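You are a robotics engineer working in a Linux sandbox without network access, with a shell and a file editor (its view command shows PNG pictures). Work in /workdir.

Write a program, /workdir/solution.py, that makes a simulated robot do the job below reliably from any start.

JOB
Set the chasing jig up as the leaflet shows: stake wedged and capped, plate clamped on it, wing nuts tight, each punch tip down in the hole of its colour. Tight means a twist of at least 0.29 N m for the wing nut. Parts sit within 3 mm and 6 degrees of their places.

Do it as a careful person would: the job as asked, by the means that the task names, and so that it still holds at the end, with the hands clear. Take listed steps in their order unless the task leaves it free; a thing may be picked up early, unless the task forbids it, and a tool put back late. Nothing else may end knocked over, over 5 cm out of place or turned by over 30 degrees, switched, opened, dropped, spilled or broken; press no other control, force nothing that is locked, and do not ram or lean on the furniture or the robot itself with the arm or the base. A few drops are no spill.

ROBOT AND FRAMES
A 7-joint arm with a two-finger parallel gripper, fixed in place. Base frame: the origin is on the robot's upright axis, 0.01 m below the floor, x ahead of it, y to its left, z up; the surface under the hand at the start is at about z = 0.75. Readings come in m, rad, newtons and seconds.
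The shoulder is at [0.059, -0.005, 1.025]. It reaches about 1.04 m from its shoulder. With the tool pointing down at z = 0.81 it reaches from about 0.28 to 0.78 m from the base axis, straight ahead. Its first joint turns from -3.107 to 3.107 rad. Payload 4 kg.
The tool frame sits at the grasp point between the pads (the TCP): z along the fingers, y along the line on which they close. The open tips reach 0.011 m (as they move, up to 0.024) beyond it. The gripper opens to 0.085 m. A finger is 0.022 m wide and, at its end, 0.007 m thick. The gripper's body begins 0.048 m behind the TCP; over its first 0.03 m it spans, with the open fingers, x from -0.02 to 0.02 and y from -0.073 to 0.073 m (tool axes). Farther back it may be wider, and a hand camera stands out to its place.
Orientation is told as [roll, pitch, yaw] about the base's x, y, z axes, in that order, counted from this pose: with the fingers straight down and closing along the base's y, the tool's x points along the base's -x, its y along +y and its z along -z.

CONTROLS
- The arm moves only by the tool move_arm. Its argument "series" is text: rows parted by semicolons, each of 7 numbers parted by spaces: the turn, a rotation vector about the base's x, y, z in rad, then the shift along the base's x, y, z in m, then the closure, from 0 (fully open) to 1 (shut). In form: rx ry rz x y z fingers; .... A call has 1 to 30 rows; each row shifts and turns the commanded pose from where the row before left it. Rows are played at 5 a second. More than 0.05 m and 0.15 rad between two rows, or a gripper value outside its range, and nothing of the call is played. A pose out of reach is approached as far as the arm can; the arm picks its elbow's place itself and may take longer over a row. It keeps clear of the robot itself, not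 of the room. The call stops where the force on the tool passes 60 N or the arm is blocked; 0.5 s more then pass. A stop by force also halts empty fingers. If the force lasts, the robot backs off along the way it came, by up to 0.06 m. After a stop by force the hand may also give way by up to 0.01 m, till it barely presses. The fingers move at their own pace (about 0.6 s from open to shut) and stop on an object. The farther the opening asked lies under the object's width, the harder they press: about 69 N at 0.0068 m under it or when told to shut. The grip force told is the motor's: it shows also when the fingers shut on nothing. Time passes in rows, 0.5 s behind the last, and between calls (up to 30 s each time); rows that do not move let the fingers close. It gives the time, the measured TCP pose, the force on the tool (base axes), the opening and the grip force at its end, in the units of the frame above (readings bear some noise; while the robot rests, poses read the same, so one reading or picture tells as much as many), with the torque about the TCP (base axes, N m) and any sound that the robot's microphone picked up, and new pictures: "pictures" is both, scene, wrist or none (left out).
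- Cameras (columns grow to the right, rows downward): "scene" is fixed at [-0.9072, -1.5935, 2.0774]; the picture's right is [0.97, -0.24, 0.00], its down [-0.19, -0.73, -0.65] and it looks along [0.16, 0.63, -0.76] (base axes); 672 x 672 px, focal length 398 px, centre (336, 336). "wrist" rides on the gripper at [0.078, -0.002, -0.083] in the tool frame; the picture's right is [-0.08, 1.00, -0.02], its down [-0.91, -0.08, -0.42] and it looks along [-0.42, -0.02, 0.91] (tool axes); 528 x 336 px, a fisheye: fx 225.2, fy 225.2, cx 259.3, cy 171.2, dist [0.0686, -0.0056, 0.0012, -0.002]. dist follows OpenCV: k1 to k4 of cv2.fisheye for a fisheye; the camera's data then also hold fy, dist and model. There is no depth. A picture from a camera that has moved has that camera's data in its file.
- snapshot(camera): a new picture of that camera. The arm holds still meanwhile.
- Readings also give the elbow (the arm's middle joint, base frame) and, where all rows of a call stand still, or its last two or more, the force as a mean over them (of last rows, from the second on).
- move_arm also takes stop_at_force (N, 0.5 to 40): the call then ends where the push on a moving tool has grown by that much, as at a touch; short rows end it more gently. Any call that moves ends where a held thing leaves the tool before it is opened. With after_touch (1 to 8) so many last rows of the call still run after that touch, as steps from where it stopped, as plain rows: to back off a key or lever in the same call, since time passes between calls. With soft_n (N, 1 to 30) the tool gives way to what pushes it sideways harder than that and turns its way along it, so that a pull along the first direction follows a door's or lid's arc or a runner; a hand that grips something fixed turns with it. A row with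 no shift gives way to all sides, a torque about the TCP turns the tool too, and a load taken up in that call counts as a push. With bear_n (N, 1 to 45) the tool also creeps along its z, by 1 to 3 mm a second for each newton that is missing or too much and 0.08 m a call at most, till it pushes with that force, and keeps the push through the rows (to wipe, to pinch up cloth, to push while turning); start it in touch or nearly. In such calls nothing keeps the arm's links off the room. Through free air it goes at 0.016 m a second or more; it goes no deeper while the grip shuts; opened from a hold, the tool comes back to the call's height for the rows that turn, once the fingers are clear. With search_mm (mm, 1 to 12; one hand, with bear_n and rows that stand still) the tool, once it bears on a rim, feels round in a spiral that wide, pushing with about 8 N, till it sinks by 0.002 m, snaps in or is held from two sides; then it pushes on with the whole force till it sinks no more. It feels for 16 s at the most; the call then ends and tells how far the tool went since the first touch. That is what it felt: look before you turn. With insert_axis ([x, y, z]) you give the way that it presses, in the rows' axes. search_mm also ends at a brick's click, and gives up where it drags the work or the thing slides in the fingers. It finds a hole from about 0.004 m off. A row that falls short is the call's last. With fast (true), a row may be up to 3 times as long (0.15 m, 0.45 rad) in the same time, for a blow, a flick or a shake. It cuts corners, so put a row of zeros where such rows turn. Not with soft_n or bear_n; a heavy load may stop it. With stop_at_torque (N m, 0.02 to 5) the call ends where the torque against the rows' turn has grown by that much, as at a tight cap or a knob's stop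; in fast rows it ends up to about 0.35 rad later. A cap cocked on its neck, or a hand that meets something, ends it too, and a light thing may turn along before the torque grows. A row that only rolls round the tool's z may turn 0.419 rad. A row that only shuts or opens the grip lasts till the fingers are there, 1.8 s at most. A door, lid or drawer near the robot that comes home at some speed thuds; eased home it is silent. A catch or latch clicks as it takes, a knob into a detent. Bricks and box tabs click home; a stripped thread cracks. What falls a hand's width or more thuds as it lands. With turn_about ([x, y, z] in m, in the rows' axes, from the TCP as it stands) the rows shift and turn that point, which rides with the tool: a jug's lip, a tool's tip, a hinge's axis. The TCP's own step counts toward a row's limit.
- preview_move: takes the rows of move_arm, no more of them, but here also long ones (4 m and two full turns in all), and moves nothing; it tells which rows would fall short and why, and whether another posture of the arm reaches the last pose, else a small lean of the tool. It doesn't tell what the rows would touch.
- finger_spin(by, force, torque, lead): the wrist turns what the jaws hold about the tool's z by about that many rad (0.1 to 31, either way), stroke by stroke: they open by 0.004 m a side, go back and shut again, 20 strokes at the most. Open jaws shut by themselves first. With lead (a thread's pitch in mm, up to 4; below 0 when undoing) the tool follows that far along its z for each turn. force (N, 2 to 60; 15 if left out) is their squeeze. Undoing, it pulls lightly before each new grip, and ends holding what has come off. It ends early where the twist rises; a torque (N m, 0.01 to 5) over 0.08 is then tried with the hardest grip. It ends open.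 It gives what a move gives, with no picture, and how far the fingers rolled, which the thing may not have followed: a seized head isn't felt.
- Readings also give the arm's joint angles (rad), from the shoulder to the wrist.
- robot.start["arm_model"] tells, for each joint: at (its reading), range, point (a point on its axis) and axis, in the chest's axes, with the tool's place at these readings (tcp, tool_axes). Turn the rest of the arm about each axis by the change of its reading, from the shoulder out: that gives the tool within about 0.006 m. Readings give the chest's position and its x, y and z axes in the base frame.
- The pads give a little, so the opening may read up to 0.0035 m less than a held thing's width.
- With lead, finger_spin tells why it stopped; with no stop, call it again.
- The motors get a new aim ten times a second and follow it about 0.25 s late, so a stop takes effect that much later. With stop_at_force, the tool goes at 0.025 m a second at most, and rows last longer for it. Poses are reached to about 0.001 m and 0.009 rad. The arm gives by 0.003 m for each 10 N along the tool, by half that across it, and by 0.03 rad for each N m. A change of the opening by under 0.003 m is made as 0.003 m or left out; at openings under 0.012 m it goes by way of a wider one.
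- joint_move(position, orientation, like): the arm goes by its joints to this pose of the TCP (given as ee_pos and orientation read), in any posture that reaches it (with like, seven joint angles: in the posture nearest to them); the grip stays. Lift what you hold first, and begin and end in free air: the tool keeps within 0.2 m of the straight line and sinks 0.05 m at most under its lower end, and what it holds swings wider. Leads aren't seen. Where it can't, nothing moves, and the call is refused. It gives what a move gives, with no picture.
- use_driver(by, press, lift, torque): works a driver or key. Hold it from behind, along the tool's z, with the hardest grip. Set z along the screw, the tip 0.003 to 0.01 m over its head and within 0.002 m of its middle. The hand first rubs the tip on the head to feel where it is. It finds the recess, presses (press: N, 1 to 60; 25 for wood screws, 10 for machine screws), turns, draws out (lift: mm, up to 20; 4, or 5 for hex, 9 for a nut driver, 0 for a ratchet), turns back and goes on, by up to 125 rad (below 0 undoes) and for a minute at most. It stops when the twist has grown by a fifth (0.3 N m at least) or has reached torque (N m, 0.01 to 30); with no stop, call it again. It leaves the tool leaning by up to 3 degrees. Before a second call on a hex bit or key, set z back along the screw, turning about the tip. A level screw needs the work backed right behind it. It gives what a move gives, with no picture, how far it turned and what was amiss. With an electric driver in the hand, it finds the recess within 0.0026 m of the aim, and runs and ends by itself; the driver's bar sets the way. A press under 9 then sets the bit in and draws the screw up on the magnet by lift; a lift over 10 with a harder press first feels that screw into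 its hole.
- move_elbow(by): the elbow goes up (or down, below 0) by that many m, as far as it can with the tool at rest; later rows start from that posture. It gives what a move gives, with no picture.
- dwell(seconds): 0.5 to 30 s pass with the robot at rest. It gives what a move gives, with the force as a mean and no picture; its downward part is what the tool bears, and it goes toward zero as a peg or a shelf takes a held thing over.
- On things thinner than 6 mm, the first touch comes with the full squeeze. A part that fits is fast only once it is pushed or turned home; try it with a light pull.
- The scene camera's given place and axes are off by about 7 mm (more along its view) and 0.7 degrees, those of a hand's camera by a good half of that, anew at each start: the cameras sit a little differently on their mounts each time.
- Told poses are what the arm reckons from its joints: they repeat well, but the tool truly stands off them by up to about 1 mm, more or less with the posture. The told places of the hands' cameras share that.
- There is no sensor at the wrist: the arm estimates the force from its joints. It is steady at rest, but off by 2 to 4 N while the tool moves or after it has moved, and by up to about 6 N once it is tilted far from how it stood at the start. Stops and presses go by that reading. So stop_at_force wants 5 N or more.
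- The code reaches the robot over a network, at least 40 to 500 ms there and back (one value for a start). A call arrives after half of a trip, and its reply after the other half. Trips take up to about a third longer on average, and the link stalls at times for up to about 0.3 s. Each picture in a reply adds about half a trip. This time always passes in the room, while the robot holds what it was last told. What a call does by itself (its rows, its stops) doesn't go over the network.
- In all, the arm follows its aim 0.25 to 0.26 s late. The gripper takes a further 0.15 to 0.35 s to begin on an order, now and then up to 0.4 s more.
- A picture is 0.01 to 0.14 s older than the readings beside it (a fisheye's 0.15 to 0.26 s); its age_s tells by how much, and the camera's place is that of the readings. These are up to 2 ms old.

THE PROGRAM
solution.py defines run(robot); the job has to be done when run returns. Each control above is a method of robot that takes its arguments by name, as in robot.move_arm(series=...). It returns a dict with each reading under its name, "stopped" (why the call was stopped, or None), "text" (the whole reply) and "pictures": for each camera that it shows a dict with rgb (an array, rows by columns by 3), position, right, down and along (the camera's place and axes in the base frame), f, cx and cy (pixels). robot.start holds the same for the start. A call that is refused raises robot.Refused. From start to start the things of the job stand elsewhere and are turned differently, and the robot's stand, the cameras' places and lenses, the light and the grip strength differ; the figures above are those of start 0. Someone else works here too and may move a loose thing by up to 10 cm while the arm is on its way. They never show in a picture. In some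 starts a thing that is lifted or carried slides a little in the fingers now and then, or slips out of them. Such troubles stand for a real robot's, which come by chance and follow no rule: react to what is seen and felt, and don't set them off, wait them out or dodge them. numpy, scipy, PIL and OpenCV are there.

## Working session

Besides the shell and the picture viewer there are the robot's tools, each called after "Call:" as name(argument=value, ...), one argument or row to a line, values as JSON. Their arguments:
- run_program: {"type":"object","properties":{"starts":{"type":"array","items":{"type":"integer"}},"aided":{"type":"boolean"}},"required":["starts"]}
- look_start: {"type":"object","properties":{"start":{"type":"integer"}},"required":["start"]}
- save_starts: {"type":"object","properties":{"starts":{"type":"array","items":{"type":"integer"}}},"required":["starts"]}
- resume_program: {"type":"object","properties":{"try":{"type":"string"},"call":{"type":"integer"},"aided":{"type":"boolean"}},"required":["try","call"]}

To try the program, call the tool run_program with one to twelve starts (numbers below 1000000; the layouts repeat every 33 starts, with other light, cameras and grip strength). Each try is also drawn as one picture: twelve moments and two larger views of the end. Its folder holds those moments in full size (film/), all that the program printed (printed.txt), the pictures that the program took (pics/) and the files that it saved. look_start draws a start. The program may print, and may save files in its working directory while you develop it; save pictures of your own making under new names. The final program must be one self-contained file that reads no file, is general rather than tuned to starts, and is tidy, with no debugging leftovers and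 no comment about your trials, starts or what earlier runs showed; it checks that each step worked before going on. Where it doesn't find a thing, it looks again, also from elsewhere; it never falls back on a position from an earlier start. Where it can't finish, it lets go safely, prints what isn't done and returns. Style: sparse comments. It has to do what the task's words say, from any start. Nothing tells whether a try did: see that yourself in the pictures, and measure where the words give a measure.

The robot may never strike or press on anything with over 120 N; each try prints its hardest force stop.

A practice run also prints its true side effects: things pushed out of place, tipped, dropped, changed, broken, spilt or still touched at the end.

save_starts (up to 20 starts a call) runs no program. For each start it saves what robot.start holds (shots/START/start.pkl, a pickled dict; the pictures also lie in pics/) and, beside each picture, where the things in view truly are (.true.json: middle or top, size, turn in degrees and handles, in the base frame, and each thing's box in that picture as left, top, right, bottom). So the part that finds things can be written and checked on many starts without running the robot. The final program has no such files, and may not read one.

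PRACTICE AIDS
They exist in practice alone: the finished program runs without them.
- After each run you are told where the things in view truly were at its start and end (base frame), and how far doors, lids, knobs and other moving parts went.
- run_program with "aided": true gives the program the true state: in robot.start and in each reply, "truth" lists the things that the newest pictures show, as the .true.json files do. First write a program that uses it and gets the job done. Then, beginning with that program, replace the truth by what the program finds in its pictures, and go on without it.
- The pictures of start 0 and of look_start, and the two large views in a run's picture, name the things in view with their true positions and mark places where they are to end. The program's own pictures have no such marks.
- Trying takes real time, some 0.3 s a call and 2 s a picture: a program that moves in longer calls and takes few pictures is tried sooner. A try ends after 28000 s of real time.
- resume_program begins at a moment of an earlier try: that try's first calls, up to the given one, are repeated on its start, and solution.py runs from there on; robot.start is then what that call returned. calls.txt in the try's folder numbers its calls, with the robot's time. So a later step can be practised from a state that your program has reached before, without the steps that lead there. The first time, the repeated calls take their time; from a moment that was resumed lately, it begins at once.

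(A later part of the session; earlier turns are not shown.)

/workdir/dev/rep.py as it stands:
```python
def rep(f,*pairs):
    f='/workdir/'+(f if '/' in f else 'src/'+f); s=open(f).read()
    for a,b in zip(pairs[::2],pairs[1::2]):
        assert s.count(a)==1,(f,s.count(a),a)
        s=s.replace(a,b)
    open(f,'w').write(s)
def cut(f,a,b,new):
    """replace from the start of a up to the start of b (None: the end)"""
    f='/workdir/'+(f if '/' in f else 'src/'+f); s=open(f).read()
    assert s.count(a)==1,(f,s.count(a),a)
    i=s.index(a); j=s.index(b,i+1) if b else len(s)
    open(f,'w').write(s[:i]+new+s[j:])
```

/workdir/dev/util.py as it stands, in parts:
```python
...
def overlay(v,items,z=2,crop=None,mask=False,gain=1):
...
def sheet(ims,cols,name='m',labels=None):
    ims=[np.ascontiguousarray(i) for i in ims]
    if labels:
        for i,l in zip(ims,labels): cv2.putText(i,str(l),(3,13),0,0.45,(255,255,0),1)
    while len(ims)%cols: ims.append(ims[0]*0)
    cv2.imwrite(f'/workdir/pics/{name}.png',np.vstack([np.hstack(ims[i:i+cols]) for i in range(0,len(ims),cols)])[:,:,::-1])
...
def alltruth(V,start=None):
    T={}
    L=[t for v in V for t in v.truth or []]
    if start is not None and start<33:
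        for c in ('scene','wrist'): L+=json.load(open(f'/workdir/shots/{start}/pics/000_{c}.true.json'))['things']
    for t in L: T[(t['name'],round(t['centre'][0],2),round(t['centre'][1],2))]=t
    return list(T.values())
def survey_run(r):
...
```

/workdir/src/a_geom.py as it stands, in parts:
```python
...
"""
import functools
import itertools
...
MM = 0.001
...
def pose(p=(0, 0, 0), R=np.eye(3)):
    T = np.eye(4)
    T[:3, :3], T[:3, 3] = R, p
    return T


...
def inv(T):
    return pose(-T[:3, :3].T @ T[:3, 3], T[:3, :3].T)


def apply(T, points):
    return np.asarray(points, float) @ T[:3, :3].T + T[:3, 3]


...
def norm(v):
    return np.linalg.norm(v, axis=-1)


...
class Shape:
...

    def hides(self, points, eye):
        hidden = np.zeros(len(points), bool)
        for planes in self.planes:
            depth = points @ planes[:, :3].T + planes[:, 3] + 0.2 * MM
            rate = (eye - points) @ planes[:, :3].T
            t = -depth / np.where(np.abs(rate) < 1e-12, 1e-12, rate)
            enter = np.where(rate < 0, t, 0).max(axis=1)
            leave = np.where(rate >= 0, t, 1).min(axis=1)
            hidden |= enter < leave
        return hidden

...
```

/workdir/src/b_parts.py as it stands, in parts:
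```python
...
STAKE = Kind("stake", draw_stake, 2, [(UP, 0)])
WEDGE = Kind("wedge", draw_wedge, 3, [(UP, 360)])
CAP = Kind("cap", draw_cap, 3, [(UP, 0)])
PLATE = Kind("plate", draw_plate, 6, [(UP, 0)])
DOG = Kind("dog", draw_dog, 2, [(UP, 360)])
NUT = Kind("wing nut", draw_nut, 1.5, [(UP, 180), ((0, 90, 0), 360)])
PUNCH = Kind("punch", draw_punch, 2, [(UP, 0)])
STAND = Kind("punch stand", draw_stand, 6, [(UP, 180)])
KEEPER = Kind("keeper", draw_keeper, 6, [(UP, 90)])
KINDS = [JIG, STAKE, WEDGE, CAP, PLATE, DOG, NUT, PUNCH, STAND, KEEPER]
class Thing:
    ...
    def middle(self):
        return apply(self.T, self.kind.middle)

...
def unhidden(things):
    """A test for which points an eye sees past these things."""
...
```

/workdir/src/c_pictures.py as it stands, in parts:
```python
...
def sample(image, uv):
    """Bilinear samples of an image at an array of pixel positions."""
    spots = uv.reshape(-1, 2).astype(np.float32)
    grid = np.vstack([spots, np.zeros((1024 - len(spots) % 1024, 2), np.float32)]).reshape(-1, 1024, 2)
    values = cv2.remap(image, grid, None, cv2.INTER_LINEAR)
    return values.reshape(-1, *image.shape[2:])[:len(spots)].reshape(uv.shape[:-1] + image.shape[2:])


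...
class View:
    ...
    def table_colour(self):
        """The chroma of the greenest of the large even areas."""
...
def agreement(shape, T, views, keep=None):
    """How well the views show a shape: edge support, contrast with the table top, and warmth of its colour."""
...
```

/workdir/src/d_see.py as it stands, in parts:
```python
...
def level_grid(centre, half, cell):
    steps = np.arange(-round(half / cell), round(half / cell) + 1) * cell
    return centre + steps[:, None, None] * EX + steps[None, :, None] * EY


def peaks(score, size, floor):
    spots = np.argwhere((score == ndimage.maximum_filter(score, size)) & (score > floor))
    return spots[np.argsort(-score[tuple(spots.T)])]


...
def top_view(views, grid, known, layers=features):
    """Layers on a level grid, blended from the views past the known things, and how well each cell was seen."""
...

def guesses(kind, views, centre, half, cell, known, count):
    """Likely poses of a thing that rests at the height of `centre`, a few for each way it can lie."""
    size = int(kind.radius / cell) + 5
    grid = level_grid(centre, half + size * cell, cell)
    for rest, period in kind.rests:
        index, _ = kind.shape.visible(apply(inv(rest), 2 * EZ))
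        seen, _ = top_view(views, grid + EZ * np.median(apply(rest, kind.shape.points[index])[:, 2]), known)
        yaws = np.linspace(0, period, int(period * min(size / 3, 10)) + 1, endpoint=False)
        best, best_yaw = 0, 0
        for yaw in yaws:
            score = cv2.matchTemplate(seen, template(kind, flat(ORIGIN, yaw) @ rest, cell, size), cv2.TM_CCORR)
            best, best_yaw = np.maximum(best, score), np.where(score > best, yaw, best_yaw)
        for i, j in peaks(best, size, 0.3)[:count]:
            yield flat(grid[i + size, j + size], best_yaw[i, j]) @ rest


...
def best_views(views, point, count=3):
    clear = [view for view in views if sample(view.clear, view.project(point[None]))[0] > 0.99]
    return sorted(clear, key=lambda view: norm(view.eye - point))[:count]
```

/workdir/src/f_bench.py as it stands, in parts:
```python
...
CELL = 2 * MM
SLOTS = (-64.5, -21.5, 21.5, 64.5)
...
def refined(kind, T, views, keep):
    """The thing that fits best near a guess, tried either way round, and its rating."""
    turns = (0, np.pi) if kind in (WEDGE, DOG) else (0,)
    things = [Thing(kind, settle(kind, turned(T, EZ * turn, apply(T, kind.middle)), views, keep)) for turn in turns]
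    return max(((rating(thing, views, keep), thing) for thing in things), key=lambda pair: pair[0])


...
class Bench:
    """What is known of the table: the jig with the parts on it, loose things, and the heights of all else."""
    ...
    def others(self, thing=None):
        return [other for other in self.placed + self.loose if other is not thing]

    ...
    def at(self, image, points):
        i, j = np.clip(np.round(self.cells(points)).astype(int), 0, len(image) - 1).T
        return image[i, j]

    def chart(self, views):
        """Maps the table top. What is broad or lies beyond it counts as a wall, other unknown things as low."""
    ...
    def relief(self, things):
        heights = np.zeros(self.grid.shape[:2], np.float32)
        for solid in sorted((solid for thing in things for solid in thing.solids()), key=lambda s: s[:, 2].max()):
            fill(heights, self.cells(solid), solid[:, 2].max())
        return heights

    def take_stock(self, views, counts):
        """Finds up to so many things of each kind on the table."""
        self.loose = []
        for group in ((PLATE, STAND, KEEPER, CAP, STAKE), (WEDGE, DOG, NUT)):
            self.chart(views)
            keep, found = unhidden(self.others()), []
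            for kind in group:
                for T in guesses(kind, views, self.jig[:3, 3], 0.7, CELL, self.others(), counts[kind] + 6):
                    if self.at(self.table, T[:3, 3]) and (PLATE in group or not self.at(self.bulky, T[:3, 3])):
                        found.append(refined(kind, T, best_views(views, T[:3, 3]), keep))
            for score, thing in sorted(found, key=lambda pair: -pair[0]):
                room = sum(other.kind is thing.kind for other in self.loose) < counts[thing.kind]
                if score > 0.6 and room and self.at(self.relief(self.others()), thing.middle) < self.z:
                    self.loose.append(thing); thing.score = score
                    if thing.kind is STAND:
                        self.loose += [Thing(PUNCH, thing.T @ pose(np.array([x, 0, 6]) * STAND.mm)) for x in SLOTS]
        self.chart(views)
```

```bash
cd /workdir && cat src/g_plan.py src/h_look.py; for f in exp.sh hooks.py util.py stock.py mock.py e6.py rep.py show.py; do echo "#### $f"; cat dev/$f; done
```

```text
# ---------------------------------------------------------------- grasps and clearance

ALL_ROUND = np.arange(0, 360, 15) * DEG
ACROSS, ALONG = np.array([90, 270]) * DEG, np.array([0, 180]) * DEG
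PLATE_SLOPE = 24 * DEG

# A grip: its cost, the point between the pads, the headings of the closing line, the width there, how far
# the tips should reach past the point and how far below it they may, and whether it suits the thing's place.
Grip = collections.namedtuple("Grip", "cost point headings width depth room final")
GRIPS = {
    STAKE: [Grip(0, (0, 0, 62), ALL_ROUND, 48.3, 8, 8, True)],
    WEDGE: [Grip(cost, (x, 0, 8.5), ACROSS, 11.6, 6, 6, x < -20)
            for cost, x in ((0.1, -50), (0, -38), (0.1, -28), (0, -6), (0.5, 20))],
    CAP: [Grip(0, (0, 0, 10), ALL_ROUND, 56.5, 6, 7, True)],
    DOG: [Grip(0, (1, 0, 6), ACROSS, 21.2, 4, 4, True), Grip(0.4, (14, 0, 6), ACROSS, 21.2, 4, 4, True),
          Grip(0.6, (-11, 0, 6), ACROSS, 21.2, 4, 4, True), Grip(0.6, (-1.4, 0, 6), ALONG, 49.2, 4, 4, False)],
    NUT: [Grip(0, (0, 0, 14), ACROSS, 38.7, 6, 7, True)],
    PUNCH: [Grip(0, (0, 0, 82), ALL_ROUND, 11.5, 10, 14, True)],
}

# A grasp: its cost, the tool's pose, the thing's pose in the tool once it is held, its width and the opening.
Grasp = collections.namedtuple("Grasp", "cost tool hold width opening")


def tip_reach(gap):
    return finger_outlines(gap)[0][0][0][1] * MM


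def pad_spot(R, depth, room, downs):
    """Where on the pads (x, and how far in from the tips) a point sits best if they may sink only so far under it."""
    x, inset = np.meshgrid(np.arange(-9, 9.1, 0.5) * MM, np.linspace(1.5 * MM, depth, 12))
    merit = np.minimum(inset, 11 * MM - np.abs(x)) + 0.3 * inset - 0.1 * np.abs(x)
    for down in np.array(downs) @ R:
        merit[11 * MM * abs(down[0]) - x * down[0] + inset * down[2] > room + 1e-5] = -1
    best = np.unravel_index(merit.argmax(), merit.shape)
    return (x[best], inset[best]) if merit[best] > 0 else None


def side_grasps(thing, final, next_down=-EZ):
    """Grasps with the closing line level, and for a mere move also ones that lean sideways."""
    kind, mm = thing.kind, thing.kind.mm
    floor = apply(thing.T, kind.corners)[:, 2].min()
    pitches = [0] if final and kind is NUT else np.arange(-70, 71, 10) * DEG
    for grip in (grip for grip in GRIPS[kind] if grip.final or not final):
        point, width = apply(thing.T, np.array(grip.point) * mm), grip.width * mm
        room = min(grip.room * mm, point[2] - floor - 2 * MM)
        for y, pitch in itertools.product([thing.T[:3, :3] @ heading(a) for a in grip.headings], pitches):
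            z = rot(y * pitch) @ unit(y * y[2] - EZ)
            R = np.c_[np.cross(y, z), y, z]
            spot = abs(y[2]) < 0.3 and pad_spot(R, grip.depth * mm, room, [-EZ, next_down])
            if not spot:
                continue
            tool = pose(point - R @ [spot[0], 0, tip_reach(width) - spot[1]], R)
            cost, hold = grip.cost + 1.5 * abs(pitch) + 2 * abs(y[2]), inv(tool) @ thing.T
            for extra, slack in ((0, 0.016), (0.7, 0.008)):
                yield Grasp(cost + extra, tool, hold, width, width + slack)
            for roll in np.array([-24, -12, 12, 24] if not final and width < 0.025 else []) * DEG:
                leaning = shifted(turned(tool, R[:, 0] * roll, point), EZ * (width / 2 + 0.012) * abs(roll))
                yield Grasp(cost + 1 + 4 * abs(roll), leaning, hold, width, width + 0.01)


def rim_grasps(plate):
    """Pinches of the plate's sloping wall, with one finger under it."""
    for angle, side, roll in itertools.product(ALL_ROUND, (-1, 1), np.array([54, 48, 40, 32]) * DEG):
        point = apply(plate.T, (EZ * 13 - heading(angle) * 72) * PLATE.mm)
        R, held = (plate.T[:3, :3] @ hand(angle - side * np.pi / 2, 0, side * a) for a in (roll, np.pi / 2 - PLATE_SLOPE))
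        tool, held = (pose(point - axes[:, 2] * (tip_reach(0) - 0.006), axes) for axes in (R, held))
        yield Grasp(6 * (54 * DEG - roll), tool, inv(held) @ plate.T, 0.003, 0.014)


def grasps(thing, final, next_down=-EZ):
    return rim_grasps(thing) if thing.kind is PLATE else side_grasps(thing, final, next_down)


@functools.lru_cache(None)
def finger_points(gap_mm):
    points = []
    for outline, half in finger_outlines(gap_mm * MM):
        for a, b in zip(np.array(outline), np.roll(outline, 1, axis=0)):
            points += [(x, side * y, z) for y, z in np.linspace(a, b, int(norm(b - a) / 9) + 1, endpoint=False)
                       for side in (-1, 1) for x in np.linspace(-half, half, int(half / 4) + 2)]
    return np.array(points) * MM


def body_points(eye):
    """Points on the gripper's body, the wrist, the camera and its bracket, in the tool frame."""
    rings = [lifted(circle(36 if z > -110 else 48, n=14), z) for z in range(-66, -340, -18)]
    x, y, z = eye / MM
    rings += [lifted(circle(radius, x - inward, y, 10), z + dz)
              for radius, inward, dz in ((8, 0, 8), (21, 0, 2), (24, -2, -12), (24, 0, -28), (24, 15, -45))]
    return np.vstack(rings) * MM


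class Terrain:
    """Heights that the hand has to stay above, widened by a small, a middling and a large margin."""

    def __init__(self, bench, things, body):
        heights = np.maximum(bench.clutter, bench.relief(things))
        self.bench, self.body, self.costs = bench, body, {}
        self.maps = [cv2.dilate(heights, disc(radius)) for radius in (1, 4, 11)]

    def depth(self, points, margin):
        return (self.bench.at(self.maps[margin], points) - points[:, 2]).max()

    def cost(self, T, gap):
        """How awkward and how tight a tool pose is; infinite where it can't be taken."""
        key = (T.round(4) + 0.0).tobytes(), gap
        if key not in self.costs:
            fingers, body = apply(T, finger_points(round(gap / MM))), apply(T, self.body)
            if self.depth(fingers, 0) > -0.001 or self.depth(body, 1) > -0.003:
                self.costs[key] = np.inf
            else:
                self.costs[key] = (posture(T)[0] + 0.8 * (self.depth(fingers, 1) > 0)
                                   + 0.2 * (self.depth(fingers, 2) > 0) + 0.5 * (self.depth(body, 2) > -0.015))
        return self.costs[key]

    def cheapest(self, options, limit=np.inf):
        """Of options (cost, [(tool pose, gap), ...], result), the total cost and the result of the best."""
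        best = None
        for cost, stations, result in sorted(options, key=lambda option: option[0]):
            for station in stations:
                if cost < limit:
                    cost += self.cost(*station)
            if cost < limit:
                limit, best = cost, result
        return limit, best


# ---------------------------------------------------------------- getting about and looking

SURVEY = [(-0.1, 0.15), (0, 0.38), (0.22, 0.36), (0.2, 0.1), (0.2, -0.15), (0.24, -0.38), (0, -0.42), (-0.1, -0.2)]
CALIBRATION = [(50, 0), (90, 25), (130, 0), (180, -22), (230, 0), (270, 25), (310, 0)]
COUNTS = {STAKE: 1, WEDGE: 1, CAP: 1, PLATE: 1, DOG: 3, NUT: 3, PUNCH: 4, STAND: 1, KEEPER: 1}


class Scout:
    """Moves the hand over the bench and keeps the knowledge of it up to date."""

    def __init__(self, robot):
        self.arm, self.held, self.shunned = Arm(robot), None, []
        self.camera = inv(self.arm.tool) @ self.arm.view().camera()

    def eye_pose(self, R, point, distance):
        """The tool pose with these axes from which the camera sees a point clear of the fingers, and the ray."""
        ray = R @ self.camera[:3, :3] @ rot(EX * 12 * DEG)[:, 2]
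        return pose(point - distance * ray - R @ self.camera[:3, 3], R), ray

    def look_from_high(self, R, point, distance):
        T = self.eye_pose(R, point, distance)[0]
        if np.isfinite(posture(T)[0]):
            path = sum(arc(self.arm.aim, self.arm.last_joint, T, 0), [])
            if self.arm.can_follow(path):
                self.arm.play(path)
        return self.arm.look()

    def find_jig(self):
        """Finds the jig, and from views all round it the size of things and the camera's true place."""
        arm, view = self.arm, self.arm.view()
        JIG.resize(1)
        top = (norm(chroma(view.rgb) - view.table_colour()) < 0.1) & (view.clear > 0)
        spots = view.on_level(np.argwhere(top)[:, ::-1], 0.745)
        ahead = bearing(np.unique(np.round(spots[norm(spots[:, :2]) < 0.85] / 0.03), axis=0).sum(axis=0))
        for swing, yaw in itertools.product((0, 0.35, -0.35, 0.7, -0.7), (180, 130)):
            toward = ahead + swing
            view = self.look_from_high(hand(toward + yaw * DEG, -10 * DEG), heading(toward) * 0.48 + EZ * 0.78, 0.36)
            fits = [Fit(JIG.shape, [view], sized_pose, guess, [0.02, 0.02, 0.003, 0.1, 0.1], (8, 6, 4, 3))
                    for guess in jig_guesses(view, 0.745)]
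            fit = max(fits, key=lambda fit: fit.quality, default=None)
            if fit and fit.quality > 0.65:
                break
        else:
            raise Trouble("the jig was not found")
        arm.ease()
        centre = apply(sized_pose(fit.x), [0, -0.03, 0.08])
        self.views = [view] + [self.look_from_high(hand(bearing(centre) + yaw * DEG, pitch * DEG), centre,
                                                   0.28 if pitch else 0.24) for yaw, pitch in CALIBRATION]
        fit = Fit(JIG.shape, self.views, sized_pose, np.r_[fit.x, np.zeros(6)],
                  [0.01, 0.01, 0.02, 0.05, 0.05] + [0.004] * 3 + [0.007] * 3, (10, 8, 6, 4, 3, 2, 2), calibrate=True)
        if fit.quality < 0.7:
            raise Trouble("the views of the jig do not agree")
        arm.optics.mount = fit.x[5:]
        arm.optics.green = np.median([view.table_colour() for view in self.views], axis=0)
        self.camera = inv(view.tool) @ view.camera()
        for kind in KINDS:
            kind.resize(fit.x[4])
        self.bench = Bench(flat(fit.x[:3], fit.x[3]))
        self.bench.chart(self.views)
        self.ring_colours = [colour_at(apply(self.bench.jig, lifted(circle(10.5, x, y, 8), RACK_TOP) * JIG.mm),
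                                       self.views, unhidden(self.bench.placed)) for x, y in HOLES]

    def terrain(self, thing=None):
        return Terrain(self.bench, self.bench.others(thing), body_points(self.camera[:3, 3]))

    def dislike(self, T):
        """A cost for poses like those where something went wrong."""
        return sum(1.5 for bad in self.shunned if norm((T - bad)[:3, 3]) < 0.08 and np.trace(T[:3, :3].T @ bad[:3, :3]) > 2.8)

    def route(self, T, terrain):
        """A way to T that carries the hand and its load over everything between."""
        arm, bench = self.arm, self.bench
        points = np.vstack([finger_points(round(arm.gap / MM)), terrain.body]
                           + ([apply(self.held.hold, self.held.thing.kind.shape.points),
                               apply(self.held.hold, self.held.thing.kind.corners)] if self.held else []))
        for radius, lean in itertools.product((1.0, 0.6, 0.45), (1, 0.6, 0)):
            across = arc(arm.aim, arm.last_joint, T, 0, radius, lean)[1] or [T]
            if any(bench.at(bench.walls, P[P[:, 2] < bench.z + 0.34]).any() for P in (apply(A, points) for A in across)):
                continue
            fine = [C for A, B in zip([arm.aim] + across, across) for C in between(A, B, 0.02, 0.1)]
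            height = max((np.minimum(bench.at(terrain.maps[2], P), bench.z + 165 * JIG.mm) - P[:, 2]).max() + A[2, 3]
                         for A, P in ((A, apply(A, points)) for A in fine)) + 0.02
            up, across, down = arc(arm.aim, arm.last_joint, T, height, radius, lean)
            if all(np.isfinite(posture(A)[0]) for A in across[1:]):
                path = up + up[-1:] + across + across[-1:] + down
                if arm.can_follow(path):
                    return path
        return None

    def travel(self, T, terrain=None):
        terrain = terrain or self.terrain(self.held and self.held.thing)
        self.arm.ease()
        path = self.route(T, terrain)
        if not path or not self.arm.play(path):
            self.shunned.append(T)
            raise Trouble("the way was not free")

    def look_at(self, point, distances, ray_cost, thing=None):
        """Takes a picture of a point from the handiest place."""
        terrain, sight, options = self.terrain(), self.terrain(thing), []
        for yaw, pitch, (rank, distance) in itertools.product(ALL_ROUND, np.arange(-50, 51, 10) * DEG, enumerate(distances)):
            T, ray = self.eye_pose(hand(yaw, pitch), point, distance)
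            line = point - np.outer(np.arange(0.02, 0.16, 0.008), ray)
            blocked = 3 * (sight.depth(line, 0) > 0) + (sight.depth(line, 1) > 0) + 0.4 * (sight.depth(line, 2) > 0)
            turn = 3 - np.trace(T[:3, :3].T @ self.arm.aim[:3, :3])
            cost = ray_cost(ray) + 0.5 * rank + 0.1 * turn + self.dislike(T) + (blocked if thing else 0)
            options.append((cost, [(shifted(T, -0.015 * EZ), self.arm.gap), (T, self.arm.gap)], T))
        _, T = terrain.cheapest(options)
        if T is None:
            raise Trouble("there is no place to look from")
        self.travel(T, terrain)
        return self.arm.look()

    def look_down(self, point, distances=(0.2, 0.25, 0.3), thing=None):
        return self.look_at(point, distances, lambda ray: 8 * (1 + ray[2]), thing)

    def survey(self):
        """Looks over the whole table and lists the loose things."""
        bench, views = self.bench, []
        for x, y in SURVEY:
            with contextlib.suppress(Trouble):
                views.append(self.look_down(apply(bench.jig, [x, y, 0]), (0.33, 0.29, 0.4)))
        self.views = views
        bench.take_stock(views, {kind: n - sum(thing.kind is kind for thing in bench.placed) for kind, n in COUNTS.items()})

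    def inspect(self, thing):
        """Finds a loose thing's exact pose from close by; the stake and the wedge need slanting views too."""
        kind, keep = thing.kind, unhidden(self.bench.others(thing))
        views = [self.look_down(thing.middle, (0.24, 0.28) if kind is PLATE else (0.18, 0.22, 0.27), thing)]
        score, seen = refined(kind, thing.T, views, keep)
        if score < 0.6:
            raise Trouble(f"the {kind.name} is not where it was")
        thing.T = seen.T
        if kind in (STAKE, WEDGE):
            def ray_cost(ray):
                seen_before = max(unit(ray[:2]) @ unit((thing.middle - view.eye)[:2]) for view in views[1:] or views)
                return (8 * (ray[2] + 0.6) ** 2 + (4 * (seen_before > 0.85) if len(views) > 1 else 0)
                        + (2 * (ray @ thing.T[:3, 0]) ** 2 if kind is WEDGE else 0))

            point = apply(thing.T, EZ * 0.018) if kind is STAKE else thing.middle
            for _ in range(2 if kind is STAKE else 1):
                views.append(self.look_at(point, (0.17, 0.21, 0.26), ray_cost, thing))
            turns = np.arange(0, 180, 15) * DEG if kind is STAKE else [0]
            thing.T = max((refined(kind, thing.T @ flat(ORIGIN, turn), views, keep) for turn in turns),
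                          key=lambda pair: pair[0])[1].T
        return views
#### exp.sh
#!/bin/bash
# builds solution.py = library + dev hooks + experiment file(s)
cd /workdir; cat src/[a-y]_*.py dev/hooks.py "$@" > solution.py; python3 -m py_compile solution.py
#### hooks.py

# ---- dev hooks
import pickle, time
np.set_printoptions(precision=4,suppress=True,linewidth=200)
_log=open('log.txt','w'); _calls=[0]; _truth=[None]
def log(*a): print('[%d]'%_calls[0],*a,file=_log,flush=True)
class Spy:
    def __init__(s,r): s._r=r; s.start=r.start; s.Refused=r.Refused; s._f=open('trace.txt','w'); _truth[0]=r.start.get('truth')
    def __getattr__(s,n):
        f=getattr(s._r,n)
        def g(**k):
            _calls[0]+=1
            try: d=f(**k)
            except s.Refused as e:
                print(_calls[0],n,'REFUSED',e,file=s._f,flush=True); raise
            if d.get('truth'): _truth[0]=d['truth']
            o={a:b for a,b in k.items() if a!='series'}
            if 'series' in k:
                r=np.array([[float(x) for x in row.split()] for row in k['series'].split(';')]); o['n']=len(r); o['d']=(r[:,3:6].sum(0)*1000).round(1).tolist(); o['g']=round(float(85*(1-r[-1,6])),1)
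            skip=('text','truth','pictures','chest position','chest axes','elbow','wrist','scene','time')
            print(_calls[0],n,o,'->',' '.join(f'{a[:12]}={b}' for a,b in d.items() if a not in skip and b is not None),file=s._f,flush=True)
            return d
        return g
_look=Arm.look
def _saved_look(self):
    v=_look(self); v.n=_calls[0]
    w=dict(self.reply['pictures']['wrist']); w['png']=cv2.imencode('.png',w.pop('rgb'))[1]
    pickle.dump(dict(w=w,tool=v.tool,gap=v.gap,mount=v.optics.mount.copy(),green=v.optics.green,truth=self.reply.get('truth')),open('v%04d.pkl'%_calls[0],'wb'))
    return v
Arm.look=_saved_look
def truth(name): return [t for t in _truth[0] or [] if name in t['name']]
def tr(name,near=None):
    L=truth(name)
    if near is not None and L: L=[min(L,key=lambda t:norm(np.array(t['centre'])-near))]
    return [(t['centre'],t['yaw'],t['tilt'],t['foot_top_z']) for t in L]
#### util.py
import sys,glob,pickle,functools,time,json
for f in sorted(glob.glob('/workdir/src/[a-y]_*.py')): exec(compile(open(f).read(),f,'exec'))
np.set_printoptions(precision=4,suppress=True,linewidth=160)
def tool_of(d): return pose(d['ee_pos'],Rotation.from_euler('xyz',d['orientation']).as_matrix()@TOOL_DOWN)
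def told(w):
    u,_,vt=np.linalg.svd(np.array([w['right'],w['down'],w['along']]).T); return pose(w['position'],u@vt)
def oldview(f,start,mount,gap=0.085):
    st=pickle.load(open(f'/workdir/shots/{start}/start.pkl','rb'))
    X=inv(told(st['pictures']['wrist']))@tool_of(st)
    w=pickle.load(open(f,'rb'))['pictures']['wrist']
    return View(w,told(w)@X,gap,mount)
def overlay(v,items,z=2,crop=None,mask=False,gain=1):
    im=np.clip(v.rgb*gain,0,255).astype(np.uint8)
    x0=y0=0
    if crop is not None:
        c,h=crop; c=v.project(c); x0=int(np.clip(c[0]-h,0,528-2*h)); y0=int(np.clip(c[1]-h,0,336-2*h)); im=im[y0:y0+2*h,x0:x0+2*h]
    im=cv2.resize(im,None,fx=z,fy=z,interpolation=cv2.INTER_CUBIC)
    for sh,T,s in items:
        i,_=sh.visible(apply(inv(T),v.eye)/s)
        for u in v.project(apply(T,sh.points[i]*s)):
            cv2.circle(im,tuple(np.round(((u-[x0,y0]+.5)*z-.5)*8).astype(int)),7,(0,255,255),-1,cv2.LINE_AA,3)
    if mask:
        cs,_=cv2.findContours((v.clear>0).astype(np.uint8),cv2.RETR_LIST,cv2.CHAIN_APPROX_NONE)
        cv2.polylines(im,[((c-[x0,y0]+.5)*z).astype(np.int32) for c in cs],True,(255,0,255))
    return np.ascontiguousarray(im[::-1,::-1])
def sheet(ims,cols,name='m',labels=None):
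    ims=[np.ascontiguousarray(i) for i in ims]
    if labels:
        for i,l in zip(ims,labels): cv2.putText(i,str(l),(3,13),0,0.45,(255,255,0),1)
    while len(ims)%cols: ims.append(ims[0]*0)
    cv2.imwrite(f'/workdir/pics/{name}.png',np.vstack([np.hstack(ims[i:i+cols]) for i in range(0,len(ims),cols)])[:,:,::-1])
def loadview(f,mount=None):
    d=pickle.load(open(f,'rb')); w=d['w']; w['rgb']=cv2.imdecode(w['png'],1)
    o=mount or Optics()
    if mount is None: o.mount=d['mount']; o.green=d.get('green',o.green)
    v=View(w,d['tool'],d['gap'],o); v.truth=d['truth']; v.n=int(f[-8:-4]); return v
def lastrun(k=1): return sorted(glob.glob('/workdir/runs/*'),key=lambda s:int(s.split('/')[-1].split('_')[0]))[-k]
def rundir(n):
    n=str(n).split('_'); return glob.glob('/workdir/runs/%03d_start%s'%(int(n[0]),n[1] if len(n)>1 else '*'))[0]
def ortho(v,T,half,px=400,grid=5,gain=1):
    g=(np.arange(px)-px/2+.5)/px*2*half
    X,Y=np.meshgrid(g,-g); P=apply(T,np.stack([X,Y,0*X],-1)*MM)
    im=np.clip(cv2.remap(v.rgb,v.project(P).astype(np.float32),None,cv2.INTER_CUBIC)*gain,0,255).astype(np.uint8)
    if grid:
      for x in np.arange(-(half//grid)*grid,half,grid):
        for y in np.arange(-(half//grid)*grid,half,grid):
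            cv2.circle(im,(int(px/2+x*px/2/half),int(px/2-y*px/2/half)),2 if x==0 or y==0 else 1,(255,0,255) if x==0 or y==0 else (0,255,255),-1)
    return im
def alltruth(V,start=None):
    T={}
    L=[t for v in V for t in v.truth or []]
    if start is not None and start<33:
        for c in ('scene','wrist'): L+=json.load(open(f'/workdir/shots/{start}/pics/000_{c}.true.json'))['things']
    for t in L: T[(t['name'],round(t['centre'][0],2),round(t['centre'][1],2))]=t
    return list(T.values())
def survey_run(r):
    mount=Optics(); V=[loadview(f,mount) for f in sorted(glob.glob(rundir(r)+'/v*.pkl'))]; JIG.resize(1)
    F=max([Fit(JIG.shape,[V[0]],sized_pose,g,[.02,.02,.003,.1,.1],[8,6,4,3]) for g in jig_guesses(V[0],.745)],key=lambda f:f.quality)
    F=Fit(JIG.shape,V,sized_pose,np.r_[F.x,np.zeros(6)],[.01,.01,.02,.05,.05]+[.004]*3+[.007]*3,[10,8,6,4,3,2,2],calibrate=True)
    mount.mount=F.x[5:]
    for v in V: del v.clear
    mount.green=np.median([v.table_colour() for v in V],0)
    for k in KINDS: k.resize(F.x[4])
    return V,flat(F.x[:3],F.x[3]),F.x[4]
TN={'keeper':'keeper','stake':'steel','wedge':'wedge','cap':'cap','plate':'plate','dog':'dog','nut':'nut','wing nut':'nut','stand':'stand','punch stand':'stand','punch':'banded'}
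def nearest(TT,kind,p):
    L=[t for t in TT if TN[kind.name] in t['name']]
    if not L: return None,np.ones(3)*9
    t=min(L,key=lambda t:norm(t['centre']-p)); return t,(p-t['centre'])
SURVEYS=['13_0','13_13']+['14_%d'%s for s in (2,6,7,8,11,16,18,19,21,24,26,27)]
#### stock.py
exec(open('/workdir/dev/util.py').read())
for r in SURVEYS[int(sys.argv[1])::2]:
    V,J,s=survey_run(r); TT=alltruth(V,int(r[3:])); t=time.time(); B=Bench(J)
    B.take_stock(V[:9],{k:3 if k in (DOG,NUT) else 1 for k in KINDS})
    print(r,round(time.time()-t),len(B.loose),[(x.kind.name,x.middle.round(3),round(x.score,2)) for x in B.loose if norm(nearest(TT,x.kind,x.middle)[1])>.004])
    keep=unhidden([])
    rings=[colour_at(apply(J,lifted(circle(10.5,x,y,8),RACK_TOP)*JIG.mm),best_views(V,apply(J,np.r_[x,y,70]*MM),8),unhidden(B.placed)) for x,y in HOLES]
    bands={nearest(TT,PUNCH,p.middle)[0]['name'][0]:colour_at(apply(p.T,np.outer([72,76,80],EZ)*JIG.mm),[v for v in best_views(V,p.middle,8) if unit(v.eye-p.middle)[2]<.85],unhidden(B.others(p))) for p in B.loose if p.kind is PUNCH}

    H=np.maximum(B.clutter,B.relief(B.others()))-B.z
    pickle.dump(dict(J=J,s=s,clutter=(B.clutter-B.z).astype(np.float16),table=B.table,loose=[(x.kind.name,x.T) for x in B.loose],cam=inv(V[0].tool)@V[0].camera()),open(f'dev/bench_{r[3:]}.pkl','wb'))
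    im=np.dstack([np.sqrt(np.clip(H,0,1)/.34)*255]*3); im[...,1]+=40*B.table; im=np.clip(im,0,255).astype(np.uint8)
    G=apply(J,level_grid(np.zeros(3),.8,.004))[120:350]; c=B.cells(G)[...,::-1].astype(np.float32)
    cv2.imwrite(f'pics/h_{r[3:]}.png',cv2.remap(im,c,None,0)[::-1,::-1])
#### mock.py
# kinematic mock: replays stored pictures only for crash tests of the planners
exec(open('/workdir/dev/util.py').read())
def bench_of(n):
    d=pickle.load(open(f'/workdir/dev/bench_{n}.pkl','rb'))
    for k in KINDS: k.resize(d['s'])
    B=Bench(d['J']); B.clutter=np.float32(B.z+d['clutter']); B.table=d['table']; B.walls=d['clutter']>.3
    B.loose=[Thing([k for k in KINDS if k.name==n][0],T) for n,T in d['loose']]
    return B,d['cam']
#### e6.py
def terr(t):
    L=[x for x in _truth[0] or [] if TN[t.kind.name] in x['name']]
    if not L: return t.kind.name,'no truth'
    x=min(L,key=lambda x:norm(x['centre']-t.middle)); y=yaw_of(t.T) if abs(t.T[2,2])>.7 else bearing(t.T[:3,2])
    return '%s d=%s yaw %.1f tilt %s'%(t.kind.name,((t.middle-x['centre'])*1000).round(1),wrap(y-x['yaw']*DEG)/DEG,x['tilt'])
TN={'keeper':'keeper','stake':'steel','wedge':'wedge','cap':'cap','plate':'plate','dog':'dog','wing nut':'nut','punch stand':'stand','punch':'banded'}
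def run(robot):
    s=Scout(Spy(robot)); s.find_jig(); log(s.bench.jig,JIG.mm); s.survey(); log(len(s.views),len(s.bench.loose))
    for t in s.bench.loose:
        if t.kind in (STAKE,WEDGE,PLATE,CAP,NUT,DOG):
            try: s.inspect(t); log(terr(t))
            except Trouble as e: log(t.kind.name,e)
#### rep.py
def rep(f,*pairs):
    f='/workdir/'+(f if '/' in f else 'src/'+f); s=open(f).read()
    for a,b in zip(pairs[::2],pairs[1::2]):
        assert s.count(a)==1,(f,s.count(a),a)
        s=s.replace(a,b)
    open(f,'w').write(s)
def cut(f,a,b,new):
    """replace from the start of a up to the start of b (None: the end)"""
    f='/workdir/'+(f if '/' in f else 'src/'+f); s=open(f).read()
    assert s.count(a)==1,(f,s.count(a),a)
    i=s.index(a); j=s.index(b,i+1) if b else len(s)
    open(f,'w').write(s[:i]+new+s[j:])
#### show.py
# usage: show.py RUN cols zoom [view numbers...]
exec(open('/workdir/dev/util.py').read())
r=rundir(sys.argv[1]); fs=[f'{r}/v{int(n):04d}.pkl' for n in sys.argv[4:]] or sorted(glob.glob(r+'/v*.pkl'))
V=[loadview(f) for f in fs]; sheet([overlay(v,[],float(sys.argv[3])) for v in V],int(sys.argv[2]),labels=[v.n for v in V])
```

```bash
cd /workdir && sed -i 's/^import functools/import collections\nimport contextlib\nimport functools/' src/a_geom.py && export OMP_NUM_THREADS=1; (python3 dev/stock.py 0 > /tmp/s0.txt 2>&1 &  python3 dev/stock.py 1 > /tmp/s1.txt 2>&1; wait); cat /tmp/s0.txt /tmp/s1.txt; dev/exp.sh dev/e6.py
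```

```text
13_0 19 16 []
14_2 19 16 []
14_7 18 16 []
14_11 17 16 []
14_18 17 16 [('keeper', array([0.759, 0.236, 0.764]), np.float64(1.27))]
14_21 16 16 []
14_26 18 16 []
13_13 18 16 [('wing nut', array([ 0.665, -0.064,  0.747]), np.float64(0.64))]
14_6 19 16 []
14_8 19 15 [('cap', array([ 0.679, -0.249,  0.742]), np.float64(0.62))]
14_16 17 16 []
14_19 17 16 []
14_24 17 16 []
14_27 18 16 []
```

View /workdir/start0/pics/000_wrist.png

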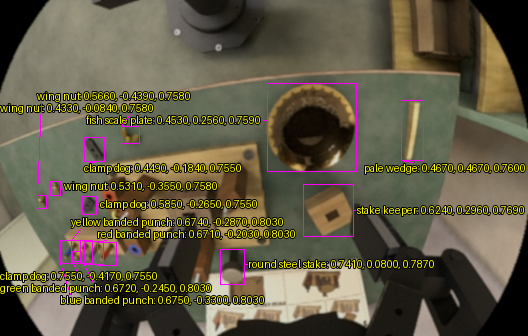

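```bash
cd /workdir && cat > dev/o.py <<'E'
exec(open('/workdir/dev/util.py').read())
r=sys.argv[1]
V,J,s=survey_run(r); TT=alltruth(V,int(r[3:])); B=Bench(J)
B.take_stock(V[:9],{k:3 if k in (DOG,NUT) else 1 for k in KINDS})
print(V[0].optics.green,[v.table_colour().round(2).tolist() for v in V])
for x in B.loose:
    if x.kind is not PUNCH: print(x.kind.name,x.middle.round(3),round(x.score,2),end='; ')
print()
for t in TT:
    if min(norm(x.middle-t['centre']) for x in B.loose)>.006: print('missing',t['name'],t['centre'],t['tilt'])
g=level_grid(J[:3,3],.7,.002)
rgb,w=top_view(V[:9],g,[],lambda v,uv:sample(v.rgb,uv))
n=(B.grid.shape[0]-g.shape[0])//2
im=np.dstack([B.bulky*255,B.table*120,B.walls*255])[n:-n,n:-n]
cv2.imwrite(f'pics/m{r}.png',np.hstack([rgb[::-1,::-1,::-1],im[::-1,::-1,::-1]])[80:600])
E
export OMP_NUM_THREADS=1; python3 dev/o.py 13_13 > /tmp/a.txt & python3 dev/o.py 14_8; wait; cat /tmp/a.txt; python3 -c "
import cv2,numpy as np
cv2.imwrite('/workdir/pics/m.png',np.vstack([cv2.imread('/workdir/pics/m%s.png'%r) for r in ('13_13','14_8')]))"
```

```text
[-0.1636 -0.1721] [[-0.17, -0.17], [-0.15, -0.18], [-0.16, -0.18], [-0.16, -0.18], [-0.17, -0.17], [-0.16, -0.17], [-0.17, -0.16], [-0.16, -0.15], [-0.16, -0.18], [-0.17, -0.18], [-0.17, -0.18], [-0.16, -0.17], [-0.17, -0.18], [-0.16, -0.17], [-0.17, -0.17], [-0.16, -0.16], [-0.16, -0.17]]
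keeper [0.578 0.436 0.754] 1.14; punch stand [ 0.477 -0.149  0.76 ] 1.09; stake [0.283 0.226 0.772] 0.86; cap [ 0.679 -0.249  0.742] 0.62; wedge [0.509 0.591 0.744] 1.25; dog [ 0.665 -0.019  0.739] 1.22; dog [ 0.555 -0.326  0.739] 1.18; dog [ 0.331 -0.012  0.739] 0.98; wing nut [ 0.589 -0.189  0.742] 0.93; wing nut [ 0.573 -0.132  0.742] 0.9; wing nut [ 0.454 -0.301  0.742] 0.88; 
missing leather cap [0.583, 0.648, 0.743] 0
missing fish scale plate [0.344, 0.503, 0.743] 0
missing leaflet [0.763, 0.276, 0.869] 0
missing chasing beater [0.8, -0.275, 0.752] 0
[ 0.0381 -0.4135] [[0.03, -0.42], [0.05, -0.4], [0.04, -0.41], [0.03, -0.42], [0.03, -0.42], [0.03, -0.41], [0.05, -0.39], [0.05, -0.39], [0.04, -0.4], [0.02, -0.43], [0.05, -0.41], [0.03, -0.42], [0.04, -0.4], [0.03, -0.41], [0.05, -0.4], [0.03, -0.42]]
cap [0.42  0.387 0.745] 1.33; plate [0.606 0.408 0.746] 1.19; punch stand [ 0.619 -0.304  0.764] 0.97; keeper [0.581 0.201 0.757] 0.94; stake [0.686 0.021 0.776] 0.69; dog [ 0.427 -0.54   0.742] 1.23; wedge [0.395 0.183 0.747] 1.1; dog [ 0.572 -0.464  0.742] 1.06; wing nut [ 0.552 -0.533  0.744] 0.9; dog [ 0.431 -0.23   0.742] 0.75; wing nut [ 0.689 -0.113  0.744] 0.73; wing nut [ 0.665 -0.064  0.747] 0.64; 
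missing wing nut [0.358, -0.18, 0.745] 90
missing leaflet [0.86, 0.033, 0.878] 0
missing chasing beater [0.862, -0.445, 0.756] 0[ WARN:0@18.966] global loadsave.cpp:1063 imwrite_ Unsupported depth image for selected encoder is fallbacked to CV_8U.
[ WARN:0@20.091] global loadsave.cpp:1063 imwrite_ Unsupported depth image for selected encoder is fallbacked to CV_8U.
```

View /workdir/pics/m.png

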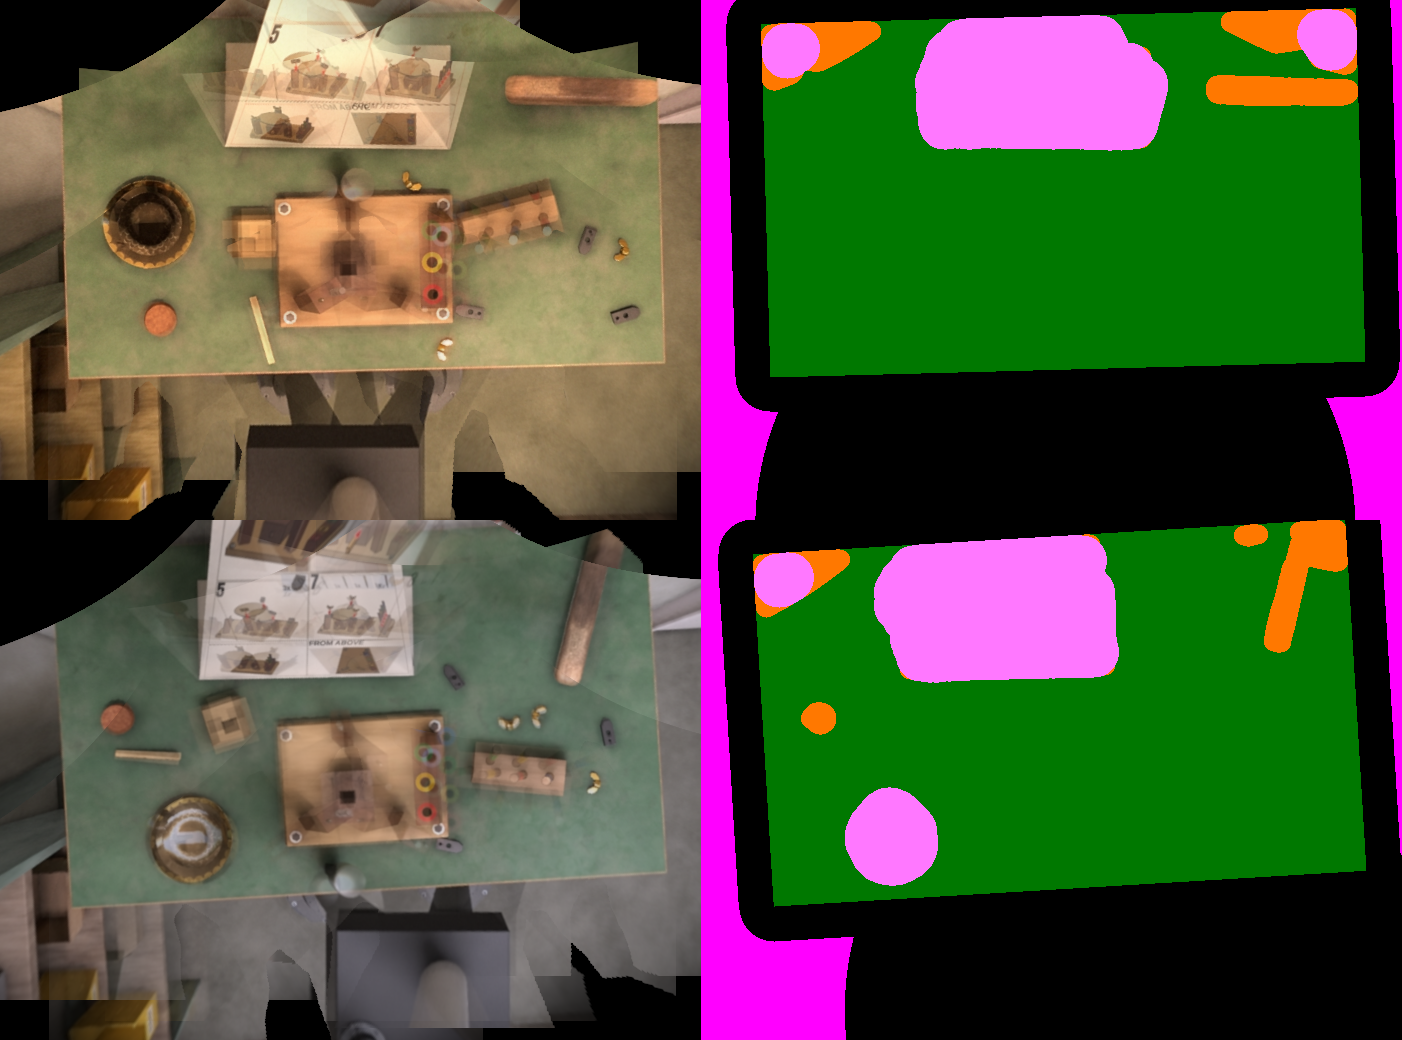

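```bash
cd /workdir && cat > dev/o2.py <<'E'
exec(open('/workdir/dev/util.py').read())
V,J,s=survey_run('14_8'); B=Bench(J); B.chart(V[:9]); print('8: plate on table?',B.at(B.table,np.array([.344,.503,0])))
V,J,s=survey_run('13_13'); B=Bench(J); B.chart(V[:9]); keep=unhidden(B.others())
ims=[]
for T in guesses(NUT,V[:9],J[:3,3],.7,CELL,B.others(),9):
    bv=best_views(V[:9],T[:3,3]); sc,t=refined(NUT,T,bv,keep)
    if sc>.45 or norm(t.middle[:2]-[.358,-.18])<.02: 
        print(t.middle.round(3),round(sc,2),T[2,2].round(),np.hstack(agreement(NUT.shape,t.T,bv,keep)).round(2))
p=np.array([.358,-.18,B.z]); bv=best_views(V[:9],p)
for T in guesses(NUT,bv,p,.02,MM,B.others(),2):
    sc,t=refined(NUT,T,bv,keep); print('local',t.middle.round(3),round(sc,2),T[2,2].round())
    ims+=[overlay(v,[(NUT.shape,t.T,1)],4,(p,30)) for v in bv]
sheet(ims,6)
E
python3 dev/o2.py
```

```text
8: plate on table? 0
[0.662 0.118 0.747] 0.5 1.0 [0.28 0.44 0.15 0.01]
[ 0.665 -0.064  0.747] 0.64 1.0 [ 0.54  0.2   0.36 -0.11]
[ 0.758 -0.063  0.747] 0.59 1.0 [0.4  0.38 0.13 0.17]
[ 0.668 -0.158  0.747] 0.58 1.0 [ 0.44  0.27  0.32 -0.07]
[ 0.552 -0.533  0.744] 0.9 0.0 [ 0.52  0.76  0.32 -0.38]
[ 0.689 -0.113  0.744] 0.73 0.0 [ 0.5   0.46  0.37 -0.48]
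[0.659 0.138 0.744] 0.66 0.0 [ 0.37  0.59  0.22 -0.02]
local [ 0.364 -0.178  0.747] 0.33 1.0
local [ 0.359 -0.179  0.744] 0.77 0.0
```

View /workdir/pics/m.png

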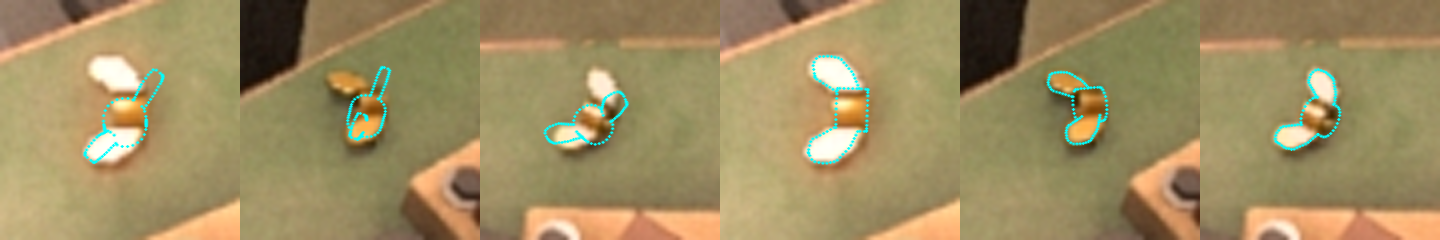

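```bash
cd /workdir && cat > /tmp/p.py <<'E'
exec(open('/workdir/dev/rep.py').read())
rep('d_see.py','def guesses(kind, views, centre, half, cell, known, count):','def guesses(kind, views, centre, half, cell, known, allowed, count):',
'''        for i, j in peaks(best, size, 0.3)[:count]:
''','''        spots = peaks(best, size, 0.25)
        for i, j in spots[allowed(grid[tuple(spots.T + size)])][:count]:
''')
cut('f_bench.py','    def take_stock',None,'''    def take_stock(self, views, counts):
        """Finds up to so many things of each kind on the table, the large ones first."""
        self.loose = []
        for group in ((PLATE, STAND, KEEPER), (CAP, STAKE), (WEDGE, DOG, NUT)):
            self.chart(views)
            area = cv2.dilate(self.table, np.ones((121, 121))) if PLATE in group else self.table
            area = (area > 0) & (self.relief(self.others()) < self.z) & ~(self.bulky & (NUT in group))
            keep, allowed = unhidden(self.others()), functools.partial(self.at, area)
            found = [refined(kind, T, best_views(views, T[:3, 3]), keep) for kind in group
                     for T in guesses(kind, views, self.jig[:3, 3], 0.7, CELL, self.others(), allowed, counts[kind] + 6)]
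            for score, thing in sorted(found, key=lambda pair: -pair[0]):
                wanted = sum(other.kind is thing.kind for other in self.loose) < counts[thing.kind]
                if score > 0.6 and wanted and self.has_room(thing):
                    self.loose.append(thing); thing.score = score
                    if thing.kind is STAND:
                        self.loose += [Thing(PUNCH, thing.T @ pose(np.array([x, 0, 6]) * STAND.mm)) for x in SLOTS]
        self.chart(views)
''')
rep('f_bench.py','    def take_stock','''    def has_room(self, thing):
        """Whether a thing could be there without sharing its place with another."""
        points = apply(thing.T, thing.kind.shape.points * 0.8 + thing.kind.middle * 0.2)
        return not any(other.kind.shape.contains(apply(inv(other.T), points)).mean() > 0.03 for other in self.others(thing))

    def take_stock''')
rep('a_geom.py','    def hides(self','''    def contains(self, points):
        return np.any([(points @ planes[:, :3].T + planes[:, 3] < 0).all(axis=1) for planes in self.planes], axis=0)

    def hides(self''')
E
python3 /tmp/p.py; export OMP_NUM_THREADS=1; (python3 dev/stock.py 0 > /tmp/s0.txt 2>&1 &  python3 dev/stock.py 1 > /tmp/s1.txt 2>&1; wait); cat /tmp/s0.txt /tmp/s1.txt; dev/exp.sh dev/e6.py
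```

```text
13_0 19 16 []
14_2 20 16 []
14_7 19 16 []
14_11 18 16 []
14_18 18 16 [('keeper', array([0.759, 0.236, 0.764]), np.float64(1.27))]
14_21 17 16 []
14_26 18 16 []
13_13 18 16 [('wing nut', array([0.69 , 0.436, 0.747]), np.float64(0.61))]
14_6 19 16 []
14_8 20 16 []
14_16 18 16 []
14_19 18 16 []
14_24 18 16 []
14_27 18 16 []
```

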